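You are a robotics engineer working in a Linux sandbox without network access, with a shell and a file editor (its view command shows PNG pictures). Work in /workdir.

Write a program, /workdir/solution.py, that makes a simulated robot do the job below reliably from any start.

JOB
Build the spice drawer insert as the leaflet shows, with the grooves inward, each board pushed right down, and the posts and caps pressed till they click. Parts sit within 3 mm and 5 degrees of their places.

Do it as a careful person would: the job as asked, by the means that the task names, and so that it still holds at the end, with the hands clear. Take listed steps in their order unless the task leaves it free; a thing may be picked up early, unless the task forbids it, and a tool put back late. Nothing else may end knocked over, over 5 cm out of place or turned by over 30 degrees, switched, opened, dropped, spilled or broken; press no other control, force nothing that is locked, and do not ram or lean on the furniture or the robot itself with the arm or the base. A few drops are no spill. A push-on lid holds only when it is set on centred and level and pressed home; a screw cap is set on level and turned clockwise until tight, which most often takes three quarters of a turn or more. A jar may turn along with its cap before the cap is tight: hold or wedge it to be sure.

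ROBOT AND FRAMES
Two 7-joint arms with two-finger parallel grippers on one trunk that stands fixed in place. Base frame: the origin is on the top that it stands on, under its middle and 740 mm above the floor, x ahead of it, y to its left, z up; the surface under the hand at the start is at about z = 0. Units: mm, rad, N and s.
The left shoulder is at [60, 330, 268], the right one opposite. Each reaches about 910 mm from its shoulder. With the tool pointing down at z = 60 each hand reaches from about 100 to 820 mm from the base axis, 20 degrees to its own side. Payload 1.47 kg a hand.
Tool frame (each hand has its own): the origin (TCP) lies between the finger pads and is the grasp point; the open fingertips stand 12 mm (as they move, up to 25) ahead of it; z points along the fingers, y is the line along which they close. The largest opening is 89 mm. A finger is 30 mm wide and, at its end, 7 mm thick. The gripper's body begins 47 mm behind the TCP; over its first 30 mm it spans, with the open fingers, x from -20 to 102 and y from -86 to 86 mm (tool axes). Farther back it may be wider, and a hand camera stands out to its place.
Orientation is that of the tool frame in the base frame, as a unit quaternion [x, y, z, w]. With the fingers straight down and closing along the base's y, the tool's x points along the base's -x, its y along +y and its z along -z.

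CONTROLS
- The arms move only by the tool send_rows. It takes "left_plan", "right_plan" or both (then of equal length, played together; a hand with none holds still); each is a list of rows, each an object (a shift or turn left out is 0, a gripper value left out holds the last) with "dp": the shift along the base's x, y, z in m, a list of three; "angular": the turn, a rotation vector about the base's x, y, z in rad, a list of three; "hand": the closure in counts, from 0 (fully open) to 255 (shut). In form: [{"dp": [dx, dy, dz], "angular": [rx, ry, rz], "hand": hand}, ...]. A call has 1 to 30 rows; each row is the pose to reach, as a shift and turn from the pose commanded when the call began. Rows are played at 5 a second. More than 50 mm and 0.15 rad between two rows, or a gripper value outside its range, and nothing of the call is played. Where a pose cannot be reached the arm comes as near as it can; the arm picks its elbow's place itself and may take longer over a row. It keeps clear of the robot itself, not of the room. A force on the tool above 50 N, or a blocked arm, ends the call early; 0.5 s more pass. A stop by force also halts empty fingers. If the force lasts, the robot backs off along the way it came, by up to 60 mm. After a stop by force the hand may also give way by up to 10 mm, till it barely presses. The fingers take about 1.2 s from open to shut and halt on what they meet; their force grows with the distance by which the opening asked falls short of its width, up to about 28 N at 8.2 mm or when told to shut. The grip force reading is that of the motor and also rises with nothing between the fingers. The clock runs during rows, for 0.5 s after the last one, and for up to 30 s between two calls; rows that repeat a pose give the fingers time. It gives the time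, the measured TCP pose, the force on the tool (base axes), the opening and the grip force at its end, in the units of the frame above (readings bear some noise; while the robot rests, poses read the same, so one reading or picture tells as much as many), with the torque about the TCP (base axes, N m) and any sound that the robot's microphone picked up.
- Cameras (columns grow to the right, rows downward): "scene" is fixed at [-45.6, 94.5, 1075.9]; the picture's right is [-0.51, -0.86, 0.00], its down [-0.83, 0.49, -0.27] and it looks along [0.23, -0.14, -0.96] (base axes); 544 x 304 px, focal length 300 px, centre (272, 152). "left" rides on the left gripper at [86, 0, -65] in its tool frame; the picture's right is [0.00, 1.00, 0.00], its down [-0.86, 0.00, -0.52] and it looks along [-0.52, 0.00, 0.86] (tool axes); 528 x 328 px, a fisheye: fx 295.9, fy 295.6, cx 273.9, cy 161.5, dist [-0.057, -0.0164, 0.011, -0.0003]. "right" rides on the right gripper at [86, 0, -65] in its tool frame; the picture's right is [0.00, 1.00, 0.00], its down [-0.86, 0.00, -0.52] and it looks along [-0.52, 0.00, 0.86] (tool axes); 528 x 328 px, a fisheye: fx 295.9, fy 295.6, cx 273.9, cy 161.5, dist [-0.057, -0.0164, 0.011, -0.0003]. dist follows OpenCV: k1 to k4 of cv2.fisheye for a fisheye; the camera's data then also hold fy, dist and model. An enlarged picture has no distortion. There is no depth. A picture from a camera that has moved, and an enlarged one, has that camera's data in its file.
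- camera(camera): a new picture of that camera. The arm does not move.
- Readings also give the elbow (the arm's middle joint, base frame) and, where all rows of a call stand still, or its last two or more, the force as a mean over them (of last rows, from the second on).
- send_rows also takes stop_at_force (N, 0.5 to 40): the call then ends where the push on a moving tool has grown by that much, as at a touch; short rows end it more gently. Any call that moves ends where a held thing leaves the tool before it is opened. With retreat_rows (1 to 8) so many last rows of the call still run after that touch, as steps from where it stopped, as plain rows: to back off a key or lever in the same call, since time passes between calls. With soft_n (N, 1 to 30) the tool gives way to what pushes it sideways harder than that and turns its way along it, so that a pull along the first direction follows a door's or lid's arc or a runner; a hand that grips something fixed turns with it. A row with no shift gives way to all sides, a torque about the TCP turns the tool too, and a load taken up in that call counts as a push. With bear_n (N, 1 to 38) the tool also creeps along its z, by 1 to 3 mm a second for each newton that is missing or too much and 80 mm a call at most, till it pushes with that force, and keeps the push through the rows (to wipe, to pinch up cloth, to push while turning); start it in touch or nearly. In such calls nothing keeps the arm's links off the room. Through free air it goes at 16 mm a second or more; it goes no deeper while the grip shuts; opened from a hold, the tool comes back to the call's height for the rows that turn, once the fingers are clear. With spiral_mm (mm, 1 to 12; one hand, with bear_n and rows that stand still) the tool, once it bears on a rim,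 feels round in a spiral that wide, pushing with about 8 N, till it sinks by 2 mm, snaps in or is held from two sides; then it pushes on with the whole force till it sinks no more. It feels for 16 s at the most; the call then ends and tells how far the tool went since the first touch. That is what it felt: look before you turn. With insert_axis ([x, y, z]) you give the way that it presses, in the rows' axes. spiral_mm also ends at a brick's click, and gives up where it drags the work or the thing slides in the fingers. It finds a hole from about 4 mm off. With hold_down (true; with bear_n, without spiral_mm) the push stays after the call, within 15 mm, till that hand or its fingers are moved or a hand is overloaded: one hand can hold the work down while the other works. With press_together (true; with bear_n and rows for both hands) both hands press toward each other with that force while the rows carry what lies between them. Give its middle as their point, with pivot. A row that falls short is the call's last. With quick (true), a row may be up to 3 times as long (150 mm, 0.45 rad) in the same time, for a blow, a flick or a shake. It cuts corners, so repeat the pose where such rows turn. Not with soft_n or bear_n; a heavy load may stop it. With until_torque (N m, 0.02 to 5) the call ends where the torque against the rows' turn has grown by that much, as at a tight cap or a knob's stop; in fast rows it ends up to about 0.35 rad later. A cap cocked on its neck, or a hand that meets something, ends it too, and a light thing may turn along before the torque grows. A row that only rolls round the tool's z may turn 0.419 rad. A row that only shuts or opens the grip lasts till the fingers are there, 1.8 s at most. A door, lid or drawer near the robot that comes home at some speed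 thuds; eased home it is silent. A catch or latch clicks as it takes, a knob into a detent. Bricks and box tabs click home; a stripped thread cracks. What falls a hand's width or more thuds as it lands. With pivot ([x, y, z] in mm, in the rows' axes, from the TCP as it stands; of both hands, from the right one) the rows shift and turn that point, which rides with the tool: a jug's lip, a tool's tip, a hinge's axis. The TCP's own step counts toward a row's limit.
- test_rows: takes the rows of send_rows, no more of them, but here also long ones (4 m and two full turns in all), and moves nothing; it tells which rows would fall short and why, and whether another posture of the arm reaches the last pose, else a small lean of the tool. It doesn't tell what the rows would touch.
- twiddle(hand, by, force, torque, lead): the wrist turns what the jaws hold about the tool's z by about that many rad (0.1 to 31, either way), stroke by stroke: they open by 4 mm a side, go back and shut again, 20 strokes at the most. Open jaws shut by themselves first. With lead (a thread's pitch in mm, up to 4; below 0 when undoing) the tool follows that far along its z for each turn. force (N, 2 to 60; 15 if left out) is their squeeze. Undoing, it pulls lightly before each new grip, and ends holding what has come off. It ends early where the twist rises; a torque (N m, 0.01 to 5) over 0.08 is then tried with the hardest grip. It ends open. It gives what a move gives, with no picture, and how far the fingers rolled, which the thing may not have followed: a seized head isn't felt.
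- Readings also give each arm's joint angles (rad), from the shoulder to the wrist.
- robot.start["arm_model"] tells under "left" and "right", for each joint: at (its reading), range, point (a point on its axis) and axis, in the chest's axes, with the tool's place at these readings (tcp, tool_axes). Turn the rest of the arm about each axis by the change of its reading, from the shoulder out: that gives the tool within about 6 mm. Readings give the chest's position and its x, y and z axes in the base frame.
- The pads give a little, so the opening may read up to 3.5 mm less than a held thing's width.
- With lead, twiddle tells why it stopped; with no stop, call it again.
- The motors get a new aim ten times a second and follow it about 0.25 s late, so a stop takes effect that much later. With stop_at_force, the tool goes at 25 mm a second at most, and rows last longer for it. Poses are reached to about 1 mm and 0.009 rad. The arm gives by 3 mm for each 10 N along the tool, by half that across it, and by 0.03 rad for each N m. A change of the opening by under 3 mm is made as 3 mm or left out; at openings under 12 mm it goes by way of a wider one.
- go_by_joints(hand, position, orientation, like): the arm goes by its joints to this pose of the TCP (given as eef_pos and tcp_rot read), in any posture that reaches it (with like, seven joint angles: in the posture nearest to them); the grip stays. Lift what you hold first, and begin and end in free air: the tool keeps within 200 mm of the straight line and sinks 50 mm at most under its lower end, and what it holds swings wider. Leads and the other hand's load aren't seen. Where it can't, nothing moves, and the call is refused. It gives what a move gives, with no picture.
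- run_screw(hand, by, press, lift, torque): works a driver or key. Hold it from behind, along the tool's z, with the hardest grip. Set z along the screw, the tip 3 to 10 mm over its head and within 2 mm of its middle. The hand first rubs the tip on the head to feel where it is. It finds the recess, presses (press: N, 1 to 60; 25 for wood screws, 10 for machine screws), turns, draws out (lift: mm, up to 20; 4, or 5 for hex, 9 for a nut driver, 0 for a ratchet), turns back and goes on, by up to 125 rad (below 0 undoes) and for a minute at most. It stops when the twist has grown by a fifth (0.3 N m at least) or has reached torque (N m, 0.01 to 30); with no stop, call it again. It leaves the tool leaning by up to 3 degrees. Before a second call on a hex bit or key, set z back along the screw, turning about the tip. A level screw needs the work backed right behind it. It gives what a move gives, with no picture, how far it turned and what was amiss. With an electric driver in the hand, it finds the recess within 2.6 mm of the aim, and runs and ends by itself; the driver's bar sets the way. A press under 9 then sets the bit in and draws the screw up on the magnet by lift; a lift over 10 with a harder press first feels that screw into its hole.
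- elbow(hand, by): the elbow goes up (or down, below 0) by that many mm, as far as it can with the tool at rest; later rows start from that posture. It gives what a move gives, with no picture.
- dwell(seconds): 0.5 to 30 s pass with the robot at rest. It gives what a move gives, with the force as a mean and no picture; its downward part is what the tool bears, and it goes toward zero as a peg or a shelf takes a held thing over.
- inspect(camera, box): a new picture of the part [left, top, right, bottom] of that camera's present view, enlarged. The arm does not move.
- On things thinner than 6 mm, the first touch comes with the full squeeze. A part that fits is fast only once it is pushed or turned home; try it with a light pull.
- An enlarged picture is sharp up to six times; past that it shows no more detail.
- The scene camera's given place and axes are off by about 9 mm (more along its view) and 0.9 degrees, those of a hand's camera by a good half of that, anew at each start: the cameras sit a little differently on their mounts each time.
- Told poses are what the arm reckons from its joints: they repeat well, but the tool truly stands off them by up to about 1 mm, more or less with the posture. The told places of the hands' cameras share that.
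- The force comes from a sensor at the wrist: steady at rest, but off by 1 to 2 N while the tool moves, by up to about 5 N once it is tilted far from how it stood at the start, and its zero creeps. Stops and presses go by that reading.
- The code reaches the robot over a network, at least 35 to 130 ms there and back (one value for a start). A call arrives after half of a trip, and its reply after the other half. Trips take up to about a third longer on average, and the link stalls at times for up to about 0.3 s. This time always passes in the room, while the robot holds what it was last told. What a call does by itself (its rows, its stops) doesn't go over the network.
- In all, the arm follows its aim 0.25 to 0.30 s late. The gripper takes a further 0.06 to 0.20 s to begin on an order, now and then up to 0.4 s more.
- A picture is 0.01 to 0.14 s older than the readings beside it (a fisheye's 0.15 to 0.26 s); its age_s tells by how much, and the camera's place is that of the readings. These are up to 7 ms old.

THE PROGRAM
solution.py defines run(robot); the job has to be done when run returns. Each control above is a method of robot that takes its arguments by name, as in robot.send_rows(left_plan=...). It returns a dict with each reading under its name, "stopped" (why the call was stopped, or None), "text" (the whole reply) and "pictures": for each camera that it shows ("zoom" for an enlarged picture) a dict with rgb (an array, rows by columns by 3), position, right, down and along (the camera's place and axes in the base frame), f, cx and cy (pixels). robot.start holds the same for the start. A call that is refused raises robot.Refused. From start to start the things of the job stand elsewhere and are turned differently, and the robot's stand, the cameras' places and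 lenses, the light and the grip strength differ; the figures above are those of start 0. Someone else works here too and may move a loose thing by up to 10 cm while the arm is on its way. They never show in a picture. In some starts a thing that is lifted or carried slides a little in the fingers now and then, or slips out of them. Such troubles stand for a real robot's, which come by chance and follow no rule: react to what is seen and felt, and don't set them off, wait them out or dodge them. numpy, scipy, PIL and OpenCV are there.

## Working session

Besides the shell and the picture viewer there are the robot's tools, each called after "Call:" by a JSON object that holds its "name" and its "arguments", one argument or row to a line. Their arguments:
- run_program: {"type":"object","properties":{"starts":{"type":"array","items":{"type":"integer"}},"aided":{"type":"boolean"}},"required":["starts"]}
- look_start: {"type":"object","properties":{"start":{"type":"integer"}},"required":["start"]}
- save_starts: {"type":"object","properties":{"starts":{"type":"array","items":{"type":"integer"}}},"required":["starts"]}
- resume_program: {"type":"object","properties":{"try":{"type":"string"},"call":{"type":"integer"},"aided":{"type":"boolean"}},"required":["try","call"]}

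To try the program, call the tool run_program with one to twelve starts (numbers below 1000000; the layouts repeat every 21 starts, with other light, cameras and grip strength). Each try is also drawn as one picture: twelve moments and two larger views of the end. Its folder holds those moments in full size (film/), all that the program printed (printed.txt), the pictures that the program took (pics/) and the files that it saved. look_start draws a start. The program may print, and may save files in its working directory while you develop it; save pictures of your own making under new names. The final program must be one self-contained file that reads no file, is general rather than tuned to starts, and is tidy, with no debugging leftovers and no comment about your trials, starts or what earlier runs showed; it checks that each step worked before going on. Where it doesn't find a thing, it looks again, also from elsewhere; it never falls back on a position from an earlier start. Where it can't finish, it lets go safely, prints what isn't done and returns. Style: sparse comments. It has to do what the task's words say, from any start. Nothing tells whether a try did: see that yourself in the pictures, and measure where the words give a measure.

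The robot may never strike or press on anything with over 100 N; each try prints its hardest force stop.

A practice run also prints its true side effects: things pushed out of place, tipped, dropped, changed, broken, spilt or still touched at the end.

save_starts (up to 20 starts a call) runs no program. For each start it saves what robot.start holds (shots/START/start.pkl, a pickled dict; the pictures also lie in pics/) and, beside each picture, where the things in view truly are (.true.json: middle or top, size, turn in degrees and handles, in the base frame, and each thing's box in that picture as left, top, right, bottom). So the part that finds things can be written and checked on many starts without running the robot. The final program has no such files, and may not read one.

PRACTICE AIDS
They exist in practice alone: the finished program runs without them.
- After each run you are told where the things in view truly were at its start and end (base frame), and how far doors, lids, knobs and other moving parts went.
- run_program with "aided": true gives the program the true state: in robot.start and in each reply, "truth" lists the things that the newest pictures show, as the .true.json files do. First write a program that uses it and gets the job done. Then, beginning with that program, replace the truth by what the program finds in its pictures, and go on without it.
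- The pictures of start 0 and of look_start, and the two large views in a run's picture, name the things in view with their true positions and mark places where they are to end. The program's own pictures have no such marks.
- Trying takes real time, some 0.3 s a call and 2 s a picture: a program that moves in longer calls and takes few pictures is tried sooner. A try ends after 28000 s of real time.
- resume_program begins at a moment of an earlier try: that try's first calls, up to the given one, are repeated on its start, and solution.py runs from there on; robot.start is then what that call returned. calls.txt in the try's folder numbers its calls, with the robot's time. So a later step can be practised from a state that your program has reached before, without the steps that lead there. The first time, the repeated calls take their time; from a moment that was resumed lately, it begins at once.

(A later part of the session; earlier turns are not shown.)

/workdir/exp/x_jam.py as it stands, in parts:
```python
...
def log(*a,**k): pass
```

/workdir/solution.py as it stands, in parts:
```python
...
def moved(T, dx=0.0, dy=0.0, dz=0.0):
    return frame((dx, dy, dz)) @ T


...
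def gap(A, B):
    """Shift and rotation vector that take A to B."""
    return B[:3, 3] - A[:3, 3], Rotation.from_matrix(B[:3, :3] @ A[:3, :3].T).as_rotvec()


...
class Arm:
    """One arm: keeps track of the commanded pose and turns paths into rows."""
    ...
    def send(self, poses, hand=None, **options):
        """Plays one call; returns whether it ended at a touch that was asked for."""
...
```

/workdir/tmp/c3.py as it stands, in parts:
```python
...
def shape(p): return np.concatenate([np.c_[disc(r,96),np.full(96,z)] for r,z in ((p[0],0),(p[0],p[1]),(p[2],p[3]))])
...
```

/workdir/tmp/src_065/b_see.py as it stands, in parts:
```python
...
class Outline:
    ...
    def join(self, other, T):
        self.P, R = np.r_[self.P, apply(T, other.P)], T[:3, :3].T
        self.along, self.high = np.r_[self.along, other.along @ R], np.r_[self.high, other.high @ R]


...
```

Call:
{"name": "resume_program", "arguments": {
  "try": "065_start73",
  "call": 798,
  "aided": true
}}

```text
start 73: the program ran to its end; ended at 933 s after 40 calls; force stops 0; side effects: none; picture: runs/066_start73/film.png
truly, at the start (base frame, mm): insert base middle [282.0, -166.0, 6.0], turned -93.0 degrees; long side middle [310.0, 55.0, 28.0], turned 0.0 degrees; short side middle [275.0, -380.0, 28.0], turned 0.0 degrees; long divider middle [310.0, 125.0, 25.0], turned 0.0 degrees; long side middle [310.0, 20.0, 28.0], turned 0.0 degrees; short side middle [275.0, -415.0, 28.0], turned -180.0 degrees; long divider middle [310.0, 90.0, 25.0], turned 0.0 degrees; short divider middle [275.0, -450.0, 25.0], turned 0.0 degrees; short divider middle [275.0, -485.0, 25.0], turned 0.0 degrees; short divider middle [275.0, -520.0, 25.0], turned 0.0 degrees;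 corner post middle [124.0, 203.0, 11.0], turned -170.0 degrees; post cap middle [66.0, -607.0, 8.0], turned 87.0 degrees; corner post middle [260.0, 190.0, 39.0], turned -90.0 degrees; post cap middle [266.0, -575.0, 8.0], turned 89.0 degrees; corner post middle [321.0, 245.0, 11.0], turned 180.0 degrees; post cap middle [425.0, -461.0, 8.0], turned -80.0 degrees
truly, at the end (base frame, mm): insert base middle [308.0, -171.0, 6.0], turned -92.0 degrees; long side middle [404.0, -174.0, 40.0], turned -92.0 degrees; short side middle [314.0, -36.0, 40.0], turned -2.0 degrees; long divider middle [342.0, -173.0, 37.0], turned 88.0 degrees; long side middle [213.0, -167.0, 40.0], turned 88.0 degrees; short side middle [304.0, -306.0, 40.0], turned 178.0 degrees; long divider middle [278.0, -170.0, 37.0], turned 88.0 degrees; short divider middle [275.0, -450.0, 25.0], turned 0.0 degrees; short divider middle [310.0, -169.0, 71.0], turned -3.0 degrees; short divider middle [275.0, -520.0, 25.0], turned 0.0 degrees; corner post middle [398.0, -310.0, 39.0], turned -92.0 degrees; post cap middle [66.0, -607.0, 8.0], turned 87.0 degrees; corner post middle [219.0, -32.0, 39.0], turned -2.0 degrees; post cap middle [266.0, -575.0, 8.0], turned 89.0 degrees; corner post middle [208.0, -302.0, 39.0], turned -2.0 degrees; post cap middle [425.0, -461.0, 8.0], turned -80.0 degrees
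.1 -0.9] T [-0.07  0.13 -0.02] w 4.9
down [ 305.5 -170.1  101.4] [177.4   0.3   0.1] F [-3.6 -2.3  4. ] T [-0.16  0.19 -0.02] w 4.9
down [ 305.5 -170.1  101.2] [177.3   0.5  -0. ] F [-3.4 -1.6  5.3] T [-0.12  0.15 -0.04] w 4.9
down [ 305.7 -170.1  101.1] [177.4   0.5  -0.1] F [-6.9 -0.8  8.9] T [-0.09  0.15 -0.05] w 4.9
down [ 305.7 -169.9  100.9] [177.3   0.5  -0. ] F [-6.2 -2.6 10.6] T [-0.13  0.14 -0.07] w 4.9
down [ 305.9 -170.   100.3] [177.3   0.5  -0. ] F [-7.1 -3.2 12.6] T [-0.14  0.11 -0.09] w 5.1
down [ 308.5 -169.2   99.8] [177.5   0.6  -0.2] F [-2.4 -2.1 11.1] T [-0.1   0.21  0.03] w 4.9
down [ 308.5 -169.1   99.6] [177.4   0.6  -0.2] F [-3.3 -2.6 13.4] T [-0.11  0.25  0.01] w 4.9
down [ 308.5 -169.    99.4] [177.4   0.7  -0.1] F [-4.6 -3.2 16.1] T [-0.14  0.23  0.  ] w 4.9
down [ 308.3 -168.7   99.1] [177.4   0.6  -0. ] F [-6.2 -3.8 18.9] T [-0.17  0.12 -0.03] w 4.9
down [ 308.3 -168.6   98.8] [177.4   0.5  -0. ] F [-7.4 -4.4 21.2] T [-0.17  0.17 -0.04] w 4.9
down [ 308.3 -168.6   98.3] [177.3   0.3  -0. ] F [-8.3 -5.1 23.9] T [-0.16  0.24 -0.05] w 4.9
down [ 308.2 -168.6   97.9] [177.3   0.3  -0.1] F [-7.9 -4.1 25.5] T [-0.15  0.24 -0.07] w 5.1
up [ 308.  -168.5   97.5] [177.3   0.5  -0.1] F [-5.4 -2.9 20.4] T [-0.12  0.18 -0.08] w 5.1
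up [ 307.9 -168.5   97.3] [177.3   0.6  -0.1] F [-4.3 -2.2 17.9] T [-0.12  0.13 -0.09] w 5.1
up [ 307.9 -168.6   97.2] [177.3   0.6  -0.2] F [-1.9 -1.  12.6] T [-0.09  0.08 -0.09] w 5.1
up [ 307.9 -168.6   97.1] [177.3   0.6  -0.2] F [-0.8 -0.4 10.1] T [-0.06  0.06 -0.08] w 5.1
up [ 307.9 -168.5   97.1] [177.3   0.6  -0.1] F [-1.  -1.2  8.4] T [-0.09  0.02 -0.09] w 5.1
up [ 307.9 -168.7   97.1] [177.3   0.5  -0.2] F [2.3 0.8 4.7] T [-0.02  0.08 -0.08] w 5.1
up [ 307.9 -168.7   97.3] [177.3   0.5  -0.2] F [4.1 0.9 1. ] T [-0.01  0.04 -0.06] w 5.1
up [ 307.6 -168.9   97.5] [177.4   0.3  -0.2] F [ 3.9  1.4 -0.8] T [-0.02  0.01 -0.04] w 4.9
open [ 305.8 -170.3   96.7] [177.3   0.1   0.2] F [0.7 0.  0.8] T [-0.01  0.12  0.  ] w 15.9
[('insert base', [308.0, -171.0, 6.0], -92.0, 0), ('long side', [404.0, -174.0, 40.0], -92.0, 0), ('short side', [314.0, -36.0, 40.0], -2.0, 0), ('long divider', [342.0, -173.0, 37.0], 88.0, 0), ('long side', [213.0, -167.0, 40.0], 88.0, 0), ('short side', [304.0, -306.0, 40.0], 178.0, 0), ('long divider', [278.0, -170.0, 37.0], 88.0, 0), ('short divider', [275.0, -450.0, 25.0], 0.0, 0), ('short divider', [310.0, -169.0, 71.0], -3.0, 2), ('short divider', [275.0, -520.0, 25.0], 0.0, 0)]
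```

Call:
{"name": "resume_program", "arguments": {
  "try": "062_start79",
  "call": 641,
  "aided": true
}}

```text
start 79: the program ran to its end; ended at 782 s after 42 calls; force stops 0; side effects: none; picture: runs/067_start79/film.png
truly, at the start (base frame, mm): insert base middle [292.0, -201.0, 6.0], turned -4.0 degrees; long side middle [310.0, 55.0, 28.0], turned 0.0 degrees; short side middle [275.0, -380.0, 28.0], turned 0.0 degrees; long divider middle [310.0, 125.0, 25.0], turned 0.0 degrees; long side middle [310.0, 20.0, 28.0], turned 0.0 degrees; short side middle [275.0, -415.0, 28.0], turned -180.0 degrees; long divider middle [310.0, 90.0, 25.0], turned 0.0 degrees; short divider middle [275.0, -450.0, 25.0], turned 0.0 degrees; short divider middle [275.0, -485.0, 25.0], turned 0.0 degrees; short divider middle [275.0, -520.0, 25.0], turned 0.0 degrees; corner post middle [67.0, 184.0, 11.0], turned -57.0 degrees; corner post middle [345.0, 335.0, 11.0], turned -111.0 degrees; post cap middle [205.0, -592.0, 8.0], turned -76.0 degrees; corner post middle [395.0, 243.0, 11.0], turned 160.0 degrees; post cap middle [193.0, -641.0, 8.0], turned 64.0 degrees; corner post middle [380.0, 190.0, 39.0], turned -90.0 degrees
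truly, at the end (base frame, mm): insert base middle [297.0, -163.0, 6.0], turned -5.0 degrees; long side middle [291.0, -258.0, 40.0], turned 175.0 degrees; short side middle [162.0, -153.0, 40.0], turned 85.0 degrees; long divider middle [296.0, -193.0, 72.0], turned -5.0 degrees; long side middle [304.0, -68.0, 40.0], turned -5.0 degrees; short side middle [432.0, -173.0, 40.0], turned -95.0 degrees; long divider middle [310.0, 90.0, 25.0], turned 0.0 degrees; short divider middle [275.0, -450.0, 25.0], turned 0.0 degrees; short divider middle [275.0, -485.0, 25.0], turned 0.0 degrees; short divider middle [275.0, -520.0, 25.0], turned 0.0 degrees; corner post middle [170.0, -58.0, 39.0], turned -94.0 degrees; post cap middle [117.0, -628.0, 8.0], turned -162.0 degrees; corner post middle [424.0, -269.0, 39.0], turned 86.0 degrees; post cap middle [205.0, -592.0, 8.0], turned -76.0 degrees; corner post middle [440.0, -80.0, 39.0], turned 176.0 degrees; post cap middle [193.0, -641.0, 8.0], turned 64.0 degrees
 -0.04] w 4.8
down [ 295.9 -193.4  100.6] [175.   -0.   -0.2] F [-5.9 -2.2  6.2] T [-0.08 -0.1  -0.05] w 4.8
down [ 295.9 -193.3  100.4] [175.   -0.   -0.2] F [-7.1 -2.7  8.8] T [-0.1  -0.07 -0.04] w 4.8
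down [ 295.9 -193.3  100.1] [175.   -0.   -0.3] F [-7.8 -0.9 10.5] T [-0.05 -0.02 -0.05] w 4.8
down [ 296.1 -193.2   99.7] [175.   -0.   -0.3] F [-9.2 -1.5 13.1] T [-0.05 -0.03 -0.05] w 4.8
down [ 296.1 -193.2   99.4] [175.   -0.   -0.3] F [-10.5  -2.1  15.7] T [-0.08 -0.01 -0.07] w 5.2
down [ 296.  -193.1   99.1] [175.    0.1  -0.3] F [-10.6  -2.   15.9] T [-0.07  0.02 -0.07] w 5.2
down [ 296.  -193.    98.8] [175.    0.1  -0.3] F [-11.8  -2.6  18.2] T [-0.1   0.02 -0.07] w 5.2
down [ 296.3 -192.8   98.3] [175.   -0.   -0.3] F [-12.8  -3.3  20.7] T [-0.11  0.08 -0.07] w 5.2
down [ 296.3 -192.7   97.8] [175.   -0.1  -0.2] F [-13.6  -3.7  23.1] T [-0.14  0.17 -0.08] w 5.2
down [ 296.5 -192.9   96.9] [175.   -0.2  -0.2] F [-12.7  -4.2  22.7] T [-0.1   0.23 -0.08] w 5.2
down [ 297.  -192.7   95.7] [175.   -0.2  -0.2] F [-12.8  -4.6  24.6] T [-0.14  0.27 -0.08] w 5.2
up [ 297.  -192.7   95.6] [175.   -0.2  -0.3] F [-12.7  -3.5  22.1] T [-0.12  0.25 -0.1 ] w 5.2
up [ 297.  -192.6   95.5] [174.8  -0.2  -0.3] F [-8.6 -4.2 18.6] T [-0.12  0.27 -0.08] w 5.2
up [ 297.  -192.7   95.6] [174.8  -0.2  -0.3] F [-9.1 -1.8 14.1] T [-0.04  0.18 -0.11] w 5.2
up [ 297.  -192.7   95.6] [174.8  -0.2  -0.3] F [-5.  -2.4 10.5] T [-0.06  0.17 -0.08] w 5.2
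up [ 297.  -192.7   95.7] [174.8  -0.2  -0.3] F [-3.9 -1.9  7.9] T [-0.04  0.13 -0.08] w 5.2
up [ 297.  -192.7   95.8] [174.8  -0.1  -0.5] F [-2.8 -1.3  5.2] T [-0.02  0.08 -0.09] w 5.2
up [ 297.  -192.7   96. ] [174.8  -0.1  -0.5] F [-1.4 -0.8  2.7] T [ 0.01  0.07 -0.09] w 5.2
up [ 297.  -192.8   96.2] [174.8  -0.   -0.5] F [2.2 0.8 1.1] T [ 0.05 -0.02 -0.09] w 5.2
up [ 296.9 -193.1   96.7] [174.8  -0.   -0.5] F [ 0.3  3.  -0.9] T [ 0.12 -0.1  -0.14] w 5.2
open [ 296.  -194.1   96. ] [175.2  -0.1   0. ] F [-0.1  0.1 -0.7] T [-0.01  0.   -0.03] w 15.9
[('insert base', [297.0, -163.0, 6.0], -5.0, 0), ('long side', [291.0, -258.0, 40.0], 175.0, 0), ('short side', [162.0, -153.0, 40.0], 85.0, 0), ('long divider', [296.0, -193.0, 72.0], -5.0, 2), ('long side', [304.0, -68.0, 40.0], -5.0, 0), ('short side', [432.0, -173.0, 40.0], -95.0, 0), ('long divider', [310.0, 90.0, 25.0], 0.0, 0), ('short divider', [275.0, -450.0, 25.0], 0.0, 0), ('short divider', [275.0, -485.0, 25.0], 0.0, 0), ('short divider', [275.0, -520.0, 25.0], 0.0, 0)]
```

```bash
cd /workdir; ls runs/066_start73/pics runs/067_start79/pics | grep png | tr '\n' ' '; head -5 runs/066_start73/printed.txt; head -5 runs/067_start79/printed.txt; python - <<'EOF'
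import cv2,glob,numpy as np
rows=[]
for r in ('066_start73','067_start79'):
    fs=sorted(glob.glob(f'/workdir/runs/{r}/pics/*.png'))
    print(len(fs))
    for grp in (fs[-16:-11],fs[-6:-1]):
        ims=[cv2.imread(f) for f in grp]; ims=[cv2.resize(i,(round(i.shape[1]*330/i.shape[0]),330),interpolation=cv2.INTER_AREA) for k,i in enumerate(ims) if k!=3]
        rows.append(np.hstack(ims))
W=min(r.shape[1] for r in rows)
cv2.imwrite('/workdir/tmp/s.png',np.vstack([r[:,:W] for r in rows]))
EOF
```

```text
853_right.png 854_zoom.png 855_zoom.png 856_scene.png 857_zoom.png 871_right.png 872_zoom.png 873_zoom.png 874_scene.png 875_zoom.png 886_right.png 887_zoom.png 888_zoom.png 889_scene.png 890_zoom.png 891_right.png 692_right.png 693_zoom.png 694_zoom.png 695_scene.png 696_zoom.png 711_right.png 712_zoom.png 713_zoom.png 714_scene.png 715_zoom.png 727_right.png 728_zoom.png 729_zoom.png 730_scene.png 731_zoom.png 732_right.png start [ 305.7 -170.4  113.6] [177.4   0.3  -0.1] F [ 1.1 -0.1  0.5] T [-0.04  0.18 -0.02] w 4.9
stop [ 304.9 -170.4  101.1] [177.4   0.3  -0. ] F [-0.8  0.  -3.4] T [-0.08  0.   -0.03] w 4.9
down [ 305.5 -170.3  101.4] [177.4   0.3  -0.1] F [-2.3 -0.1 -0.9] T [-0.07  0.13 -0.02] w 4.9
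down [ 305.5 -170.1  101.4] [177.4   0.3   0.1] F [-3.6 -2.3  4. ] T [-0.16  0.19 -0.02] w 4.9
down [ 305.5 -170.1  101.2] [177.3   0.5  -0. ] F [-3.4 -1.6  5.3] T [-0.12  0.15 -0.04] w 4.9
start [ 296.  -193.5  113.5] [175.   -0.1  -0.3] F [ 0.1 -0.3 -0.8] T [ 0.04  0.02 -0.02] w 4.8
stop [ 295.5 -193.5  100.5] [175.    0.1  -0.3] F [-0.7  0.5 -4.6] T [ 0.01 -0.27 -0.05] w 5.2
down [ 295.9 -193.7  100.9] [175.   -0.   -0.3] F [-3.5  0.6 -3. ] T [ 0.   -0.18 -0.04] w 4.8
down [ 295.9 -193.7  100.9] [175.   -0.   -0.3] F [-3.5 -1.1  1.3] T [-0.03 -0.09 -0.04] w 4.8
down [ 295.9 -193.5  100.8] [175.   -0.   -0.2] F [-4.6 -1.5  3.6] T [-0.06 -0.12 -0.04] w 4.8
16
16
```

View /workdir/tmp/s.png

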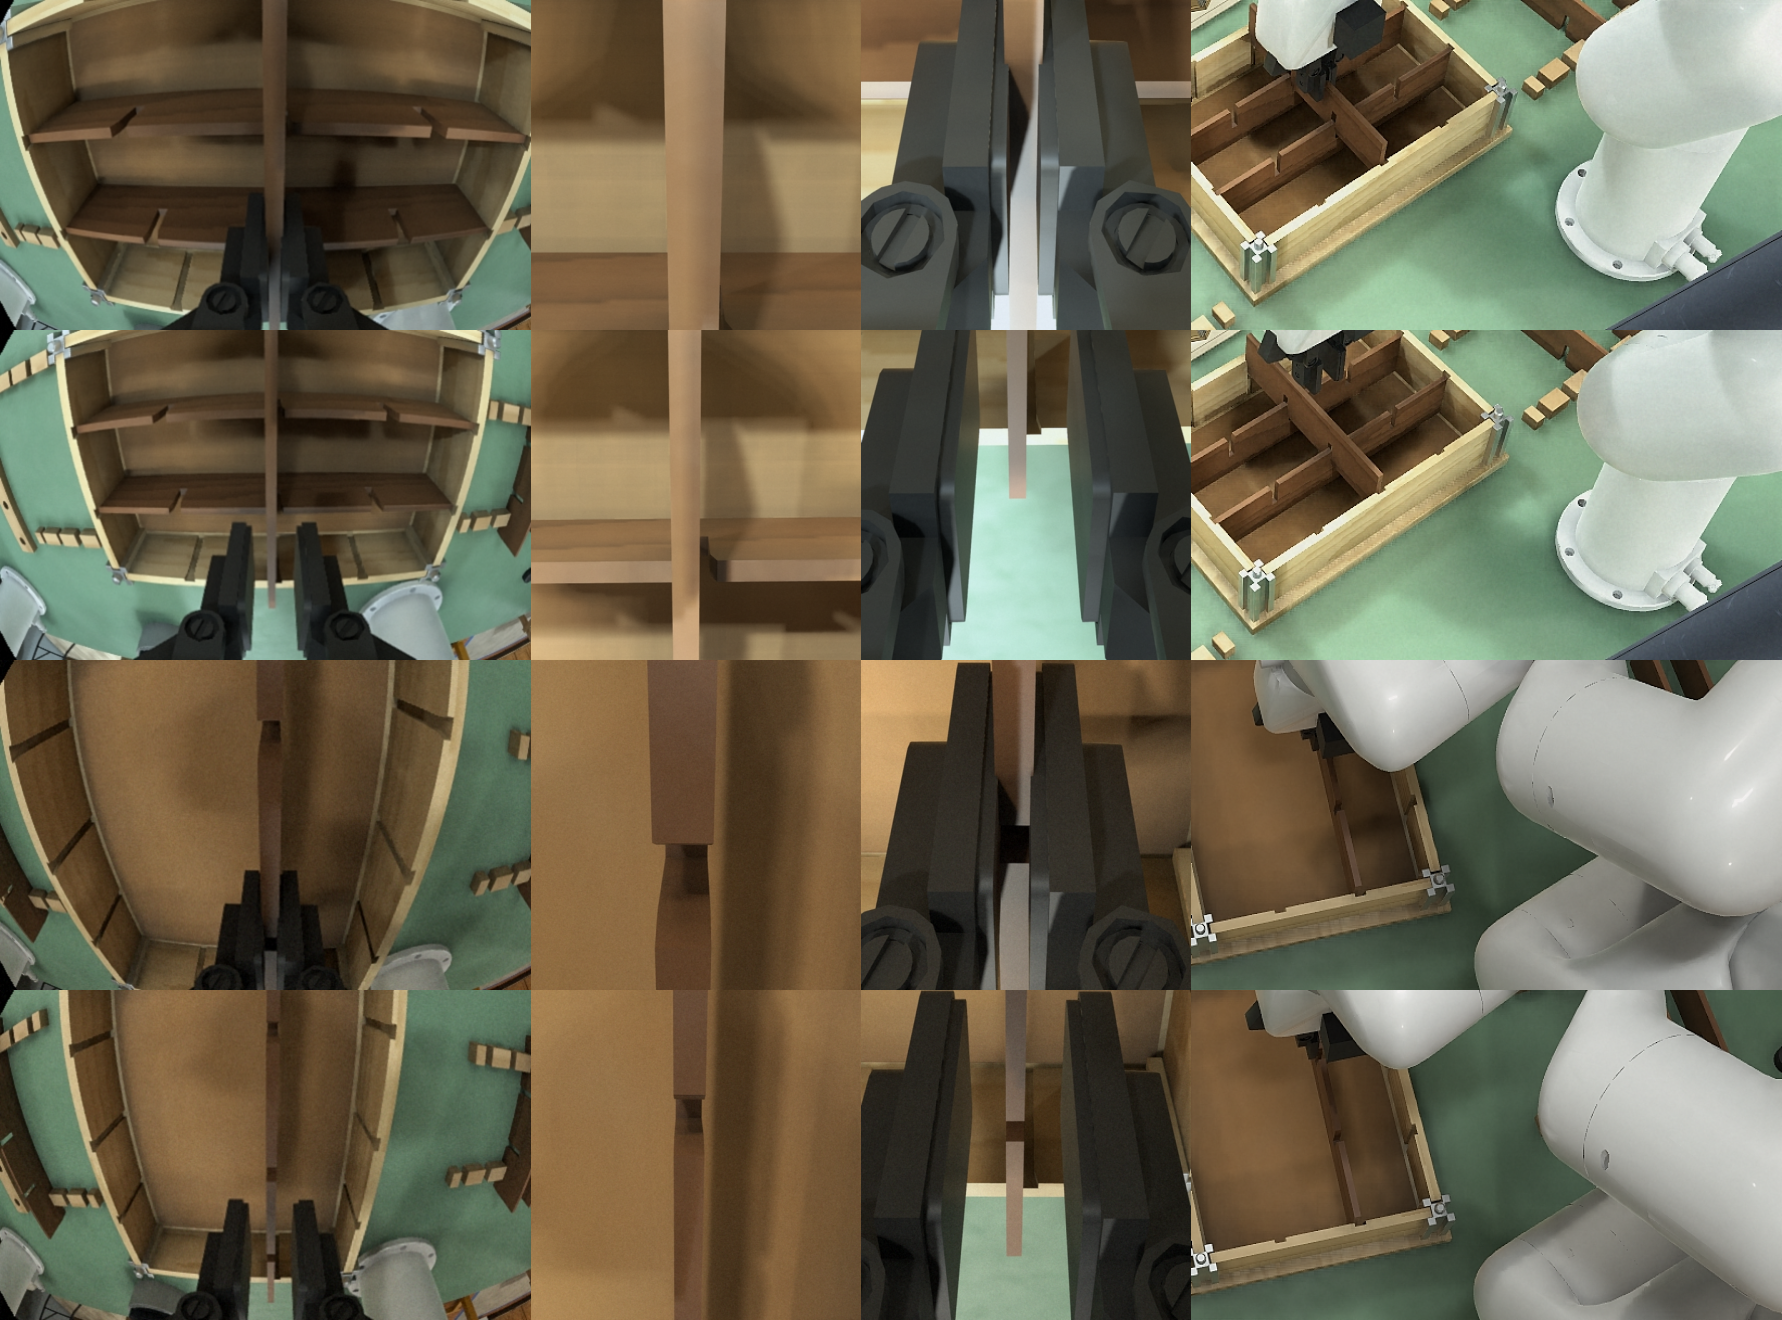

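```bash
cd /workdir && cat > tmp/ab.py <<'EOF'
import glob,re,collections,sys
import numpy as np
rows=[]
for d in sorted(sum((glob.glob('runs/%s_*'%k) for k in sys.argv[1:]),[])):
    cur=None; kind=None
    for l in open(d+'/log.txt'):
        w=l.split()
        if len(w)<3: continue
        nums=lambda s:[float(x) for x in re.findall(r'-?\d+\.?\d*(?:e-?\d+)?',s)]
        if w[2]=='STEP': kind=' '.join(w[4:]); step=w[3]; rests=[0,0]; cur=None
        if w[2]=='rests': rests[w[3]=='-1']+=1
        if w[2]=='abut': v=nums(l.split('abut')[1]); cur=dict(run=d[5:],n=w[0],kind=kind,step=step,along=v[0],across=v[1],F=v[5:8],rests=rests,hops=0,first=None); rows.append(cur)
        if cur and w[2]=='hop': cur['hops']+=1
        if cur and w[2]=='lower' and cur['first'] is None: cur['first']=float(w[3])
for k in ('long side','short side','long divider','short divider'):
    R=[r for r in rows if r['kind']==k]
    print(k,len(R),sorted(collections.Counter(round(r['along'],1) for r in R).items()),'rests1',sum(r['rests'][0]>0 for r in R),'rests2',sum(r['rests'][1]>0 for r in R))
for r in rows:
    if r['hops'] or ('div' in r['kind'] and r['along']<2) or abs(r['F'][1])>0.45*r['F'][0]: print(*r.values())
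EOF
python tmp/ab.py 049 062 065
```

```text
long side 79 [(-1.2, 1), (0.0, 6), (1.2, 27), (2.4, 26), (3.2, 1), (3.6, 11), (4.4, 2), (4.8, 5)] rests1 14 rests2 21
short side 78 [(-2.4, 2), (-1.2, 1), (-0.4, 1), (0.0, 5), (1.2, 11), (2.4, 42), (3.6, 12), (4.4, 1), (4.8, 2), (5.2, 1)] rests1 12 rests2 12
long divider 73 [(0.0, 3), (1.2, 1), (2.4, 10), (3.6, 39), (4.8, 20)] rests1 1 rests2 0
short divider 106 [(-1.2, 1), (0.0, 4), (1.2, 7), (2.4, 17), (3.6, 24), (4.8, 41), (6.0, 12)] rests1 2 rests2 0
049_start42 601 short side 6 2.4 0.0 [2.02, 1.61, -0.6] [0, 2] 0 0.6
049_start43 630 long divider 9 0.0 0.0 [2.63, -0.64, -0.4] [0, 0] 0 0.4
049_start47 865 long divider 8 0.0 0.0 [1.76, 0.44, -0.7] [0, 0] 0 1.6
049_start47 1107 short divider 12 1.2 0.0 [2.46, -0.28, -0.8] [0, 0] 0 6.6
049_start49 567 long side 5 1.2 0.0 [3.53, -0.32, -1.31] [9, 2] 10 27.4
049_start49 644 long side 5 1.2 0.0 [2.21, -0.02, -1.1] [9, 2] 10 27.5
049_start49 733 long side 5 1.2 0.0 [2.39, 0.18, -1.2] [9, 2] 10 27.6
049_start49 844 long side 5 0.0 0.0 [2.94, -0.37, -1.1] [9, 2] 10 21.9
049_start49 927 long side 5 0.0 3.0 [1.63, -1.79, -0.3] [5, 4] 0 0.1
049_start49 1327 short side 7 2.4 0.0 [1.64, 0.75, 0.1] [0, 0] 0 0.8
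049_start50 803 long side 4 2.4 0.0 [2.25, 1.29, -0.8] [0, 0] 0 0.2
049_start58 795 short divider 10 1.2 0.0 [2.55, 0.71, -0.7] [0, 0] 3 27.2
062_start52 760 short divider 11 0.0 0.0 [3.16, -1.03, -0.9] [0, 0] 0 -0.7
062_start53 1233 short divider 11 0.0 0.0 [2.3, -0.22, -1.1] [0, 0] 0 0.8
062_start54 532 short side 6 2.4 0.0 [2.25, -1.33, -1.1] [0, 1] 0 0.4
062_start60 1229 short divider 11 1.2 0.0 [2.86, -0.01, -0.2] [0, 0] 0 0.7
062_start70 960 long side 4 3.6 0.0 [3.2, -1.01, -1.7] [0, 0] 2 48.6
062_start70 1191 short side 7 2.4 0.0 [1.64, 0.92, -1.0] [0, 0] 0 -1.4
062_start70 1834 short divider 11 3.6 0.0 [2.12, -0.14, -0.3] [0, 0] 6 47.1
062_start71 882 short divider 10 0.0 0.0 [3.18, 0.44, -0.0] [9, 0] 0 0.8
062_start71 931 short divider 11 0.0 0.0 [2.11, -0.31, -1.2] [0, 0] 0 1.1
062_start71 977 short divider 12 1.2 0.0 [2.62, -0.49, -0.8] [0, 0] 0 1.0
062_start78 977 short divider 12 -1.2 0.0 [2.53, -0.35, -1.0] [9, 0] 0 3.4
062_start79 634 long divider 8 0.0 0.0 [1.7, 0.04, -0.1] [0, 0] 10 36.7
065_start20 626 long divider 8 1.2 0.0 [1.86, 0.88, -0.1] [0, 0] 0 -0.4
065_start63 764 short divider 10 6.0 0.0 [3.19, 0.33, 0.2] [0, 0] 1 38.2
065_start64 648 short side 7 2.4 0.0 [1.88, 1.62, -1.0] [0, 0] 0 0.2
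065_start66 730 short divider 10 1.2 0.0 [2.05, -0.48, -0.7] [0, 0] 0 -0.6
065_start66 825 short divider 12 1.2 0.0 [1.94, -0.57, -0.4] [0, 0] 0 0.3
065_start73 791 short divider 10 2.4 0.0 [2.56, -1.18, -0.6] [0, 0] 10 37.2
065_start75 768 short divider 10 1.2 0.0 [2.27, -0.9, -0.5] [0, 0] 1 24.0
```

```bash
cd /workdir && cat > exp/x_jam.py <<'EOF'


# ---- harness: the play of a divider in its grooves
def run(robot):
    arm=Arm(robot,'right'); np.set_printoptions(precision=1,suppress=True,floatmode='fixed')
    T0=arm.pose; R=np.c_[-T0[:3,0],T0[:3,1],(0,0,1)]; F0=arm.force; M0=arm.torque
    def go(a,c,z=0):
        arm.send([moved(T0,*(R@(a,c,z)))]*2); return gap(T0,arm.pose)[0]@R,(arm.force-F0)@R,(arm.torque-M0)[2]
    def sweep(a,c,da,dc,z=0,n=7):
        out=[]
        for k in range(1,n+1):
            p,f,m=go(a+k*da,c+k*dc,z); j=0 if da else 1; out.append('%.1f:%.1f'%(p[j],f[j])+('' if da else '(%.2f)'%m))
            if abs(f[j])>2: break
        go(a,c,z); print('from',a,c,z,'step',da,dc,' '.join(out))
    for c in (0,1.2,2.4,-1.2):
        go(0,0,9); go(0,c,9); print(c,*go(0,c,0)[:2])
        sweep(0,c,1.2,0); sweep(0,c,-1.2,0)
    go(0,0,9); go(1.2,1.2,9); print(*go(1.2,1.2,0)[:2]); sweep(1.2,1.2,0,1.2); sweep(1.2,1.2,0,-1.2); sweep(1.2,1.2,0,1.2)
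_Arm_init=Arm.__init__
def _ai(self,robot,name):
    robot.start.setdefault('arm_model',{k:{'point':[[0,0,0]]} for k in ('left','right')}); robot.start.setdefault('chest position',[0,0,0]); _Arm_init(self,robot,name)
Arm.__init__=_ai
def log(*a,**k): pass
EOF
cat src/[a-z]*.py exp/x_jam.py > solution.py; python -m py_compile solution.py
```

```text
(no output)
```

Call:
{"name": "resume_program", "arguments": {
  "try": "065_start73",
  "call": 798,
  "aided": true
}}

```text
start 73: the program ran to its end; ended at 976 s after 70 calls; force stops 0; side effects: sp cross1 is still touched; picture: runs/068_start73/film.png
truly, at the start (base frame, mm): insert base middle [282.0, -166.0, 6.0], turned -93.0 degrees; long side middle [310.0, 55.0, 28.0], turned 0.0 degrees; short side middle [275.0, -380.0, 28.0], turned 0.0 degrees; long divider middle [310.0, 125.0, 25.0], turned 0.0 degrees; long side middle [310.0, 20.0, 28.0], turned 0.0 degrees; short side middle [275.0, -415.0, 28.0], turned -180.0 degrees; long divider middle [310.0, 90.0, 25.0], turned 0.0 degrees; short divider middle [275.0, -450.0, 25.0], turned 0.0 degrees; short divider middle [275.0, -485.0, 25.0], turned 0.0 degrees; short divider middle [275.0, -520.0, 25.0], turned 0.0 degrees; corner post middle [124.0, 203.0, 11.0], turned -170.0 degrees; post cap middle [66.0, -607.0, 8.0], turned 87.0 degrees; corner post middle [260.0, 190.0, 39.0], turned -90.0 degrees; post cap middle [266.0, -575.0, 8.0], turned 89.0 degrees; corner post middle [321.0, 245.0, 11.0], turned 180.0 degrees; post cap middle [425.0, -461.0, 8.0], turned -80.0 degrees
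truly, at the end (base frame, mm): insert base middle [306.0, -171.0, 6.0], turned -93.0 degrees; long side middle [401.0, -177.0, 40.0], turned -93.0 degrees; short side middle [312.0, -36.0, 40.0], turned -3.0 degrees; long divider middle [338.0, -173.0, 37.0], turned 87.0 degrees; long side middle [211.0, -167.0, 40.0], turned 87.0 degrees; short side middle [299.0, -306.0, 40.0], turned 177.0 degrees; long divider middle [274.0, -170.0, 37.0], turned 87.0 degrees; short divider middle [275.0, -450.0, 25.0], turned 0.0 degrees; short divider middle [307.0, -171.0, 87.0], turned -3.0 degrees; short divider middle [275.0, -520.0, 25.0], turned 0.0 degrees; corner post middle [394.0, -310.0, 39.0], turned -93.0 degrees; post cap middle [66.0, -607.0, 8.0], turned 87.0 degrees; corner post middle [218.0, -31.0, 39.0], turned -2.0 degrees; post cap middle [266.0, -575.0, 8.0], turned 89.0 degrees; corner post middle [204.0, -301.0, 39.0], turned -3.0 degrees; post cap middle [425.0, -461.0, 8.0], turned -80.0 degrees
0 [-0.3 -0.4  0.4] [ 0.0 -0.2  0.2]
from 0 0 0 step 1.2 0 0.7:0.1 1.3:-2.0
from 0 0 0 step -1.2 0 -2.0:0.3 -2.1:2.3
1.2 [-0.4  0.7 -0.4] [ 0.4 -0.2  0.0]
from 0 1.2 0 step 1.2 0 0.9:0.2 1.7:0.2 3.3:0.1 4.7:-0.1 4.8:-1.7 4.9:-3.7
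from 0 1.2 0 step -1.2 0 -1.1:0.2 -2.2:1.8 -2.5:4.7
2.4 [-0.2  1.8  0.0] [-0.2 -0.0  0.2]
from 0 2.4 0 step 1.2 0 0.9:0.0 1.2:-0.8 3.8:0.3 3.6:0.2 4.8:-2.3
from 0 2.4 0 step -1.2 0 -1.9:0.2 -2.2:1.6 -2.3:4.5
-1.2 [-1.1 -2.5  2.3] [1.8 0.3 5.0]
from 0 -1.2 0 step 1.2 0 -0.8:0.3 0.4:-0.9 0.8:-0.9 1.6:-2.6
from 0 -1.2 0 step -1.2 0 -1.9:2.0 -3.1:1.3 -4.3:1.2 -5.9:1.5 -6.4:1.5 -7.6:1.6 -9.0:1.4
[ 0.9  0.5 -0.3] [-0.2 -0.3  0.0]
from 1.2 1.2 0 step 0 1.2 1.9:-0.3(0.02) 2.9:-0.3(0.02) 3.7:-1.4(0.13) 4.7:-3.0(0.25)
from 1.2 1.2 0 step 0 -1.2 -0.6:0.2(-0.02) -2.1:0.2(-0.02) -2.5:0.8(-0.09) -3.2:2.2(-0.22)
from 1.2 1.2 0 step 0 1.2 1.9:-0.3(0.03) 2.5:-0.6(0.04) 3.7:-1.4(0.14) 4.5:-2.7(0.26)
```

Call:
{"name": "resume_program", "arguments": {
  "try": "062_start79",
  "call": 641,
  "aided": true
}}

```text
start 79: the program ran to its end; ended at 824 s after 70 calls; force stops 0; side effects: sp runner0 is still touched; picture: runs/069_start79/film.png
truly, at the start (base frame, mm): insert base middle [292.0, -201.0, 6.0], turned -4.0 degrees; long side middle [310.0, 55.0, 28.0], turned 0.0 degrees; short side middle [275.0, -380.0, 28.0], turned 0.0 degrees; long divider middle [310.0, 125.0, 25.0], turned 0.0 degrees; long side middle [310.0, 20.0, 28.0], turned 0.0 degrees; short side middle [275.0, -415.0, 28.0], turned -180.0 degrees; long divider middle [310.0, 90.0, 25.0], turned 0.0 degrees; short divider middle [275.0, -450.0, 25.0], turned 0.0 degrees; short divider middle [275.0, -485.0, 25.0], turned 0.0 degrees; short divider middle [275.0, -520.0, 25.0], turned 0.0 degrees; corner post middle [67.0, 184.0, 11.0], turned -57.0 degrees; corner post middle [345.0, 335.0, 11.0], turned -111.0 degrees; post cap middle [205.0, -592.0, 8.0], turned -76.0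 degrees; corner post middle [395.0, 243.0, 11.0], turned 160.0 degrees; post cap middle [193.0, -641.0, 8.0], turned 64.0 degrees; corner post middle [380.0, 190.0, 39.0], turned -90.0 degrees
truly, at the end (base frame, mm): insert base middle [297.0, -163.0, 6.0], turned -5.0 degrees; long side middle [290.0, -258.0, 40.0], turned 175.0 degrees; short side middle [162.0, -152.0, 40.0], turned 85.0 degrees; long divider middle [295.0, -195.0, 87.0], turned -5.0 degrees; long side middle [304.0, -68.0, 40.0], turned -5.0 degrees; short side middle [432.0, -175.0, 40.0], turned -95.0 degrees; long divider middle [310.0, 90.0, 25.0], turned 0.0 degrees; short divider middle [275.0, -450.0, 25.0], turned 0.0 degrees; short divider middle [275.0, -485.0, 25.0], turned 0.0 degrees; short divider middle [275.0, -520.0, 25.0], turned 0.0 degrees; corner post middle [170.0, -57.0, 39.0], turned -95.0 degrees; post cap middle [117.0, -628.0, 8.0], turned -162.0 degrees; corner post middle [424.0, -269.0, 39.0], turned 85.0 degrees; corner post middle [439.0, -79.0, 39.0], turned 175.0 degrees; post cap middle [193.0, -641.0, 8.0], turned 64.0 degrees; corner post middle [155.0, -246.0, 39.0], turned 175.0 degrees
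0 [ 0.1  1.2 -0.2] [ 0.2 -0.3  0.0]
from 0 0 0 step 1.2 0 0.5:-0.4 0.8:-2.7
from 0 0 0 step -1.2 0 -1.0:0.4 -1.9:1.3 -2.7:5.1
1.2 [-0.3  1.7  0.0] [ 0.0 -0.2 -0.1]
from 0 1.2 0 step 1.2 0 0.1:-1.5 0.9:-3.5
from 0 1.2 0 step -1.2 0 -1.2:0.7 -2.2:1.3 -2.5:3.9
2.4 [ 0.0  3.0 -0.1] [ 0.3 -0.5  0.0]
from 0 2.4 0 step 1.2 0 1.0:0.2 2.2:0.3 2.9:0.5 4.1:0.5 4.7:-2.5
from 0 2.4 0 step -1.2 0 -1.2:0.7 -2.1:0.8 -2.5:3.4
-1.2 [-0.5 -0.9  1.3] [ 0.9 -0.3  1.9]
from 0 -1.2 0 step 1.2 0 0.1:0.0 1.8:-2.1
from 0 -1.2 0 step -1.2 0 -1.2:0.3 -2.4:0.3 -3.8:0.1 -4.7:0.7 -5.9:0.7 -7.2:0.7 -8.4:0.4
[1.0 1.7 0.4] [ 0.4 -0.2 -0.2]
from 1.2 1.2 0 step 0 1.2 2.9:-0.5(-0.01) 3.9:-0.6(-0.01) 4.8:-1.0(0.09) 5.8:-1.5(0.20) 6.7:-2.6(0.32)
from 1.2 1.2 0 step 0 -1.2 0.6:0.0(-0.02) -0.7:-0.2(0.00) -1.7:-0.0(-0.02) -3.1:-0.1(-0.02) -4.9:-0.1(-0.02) -5.8:-0.2(-0.01) -6.9:0.2(-0.02)
from 1.2 1.2 0 step 0 1.2 2.4:-0.3(0.00) 3.3:-0.4(0.01) 5.0:-1.6(0.14) 5.5:-1.9(0.20) 6.9:-3.1(0.32)
```

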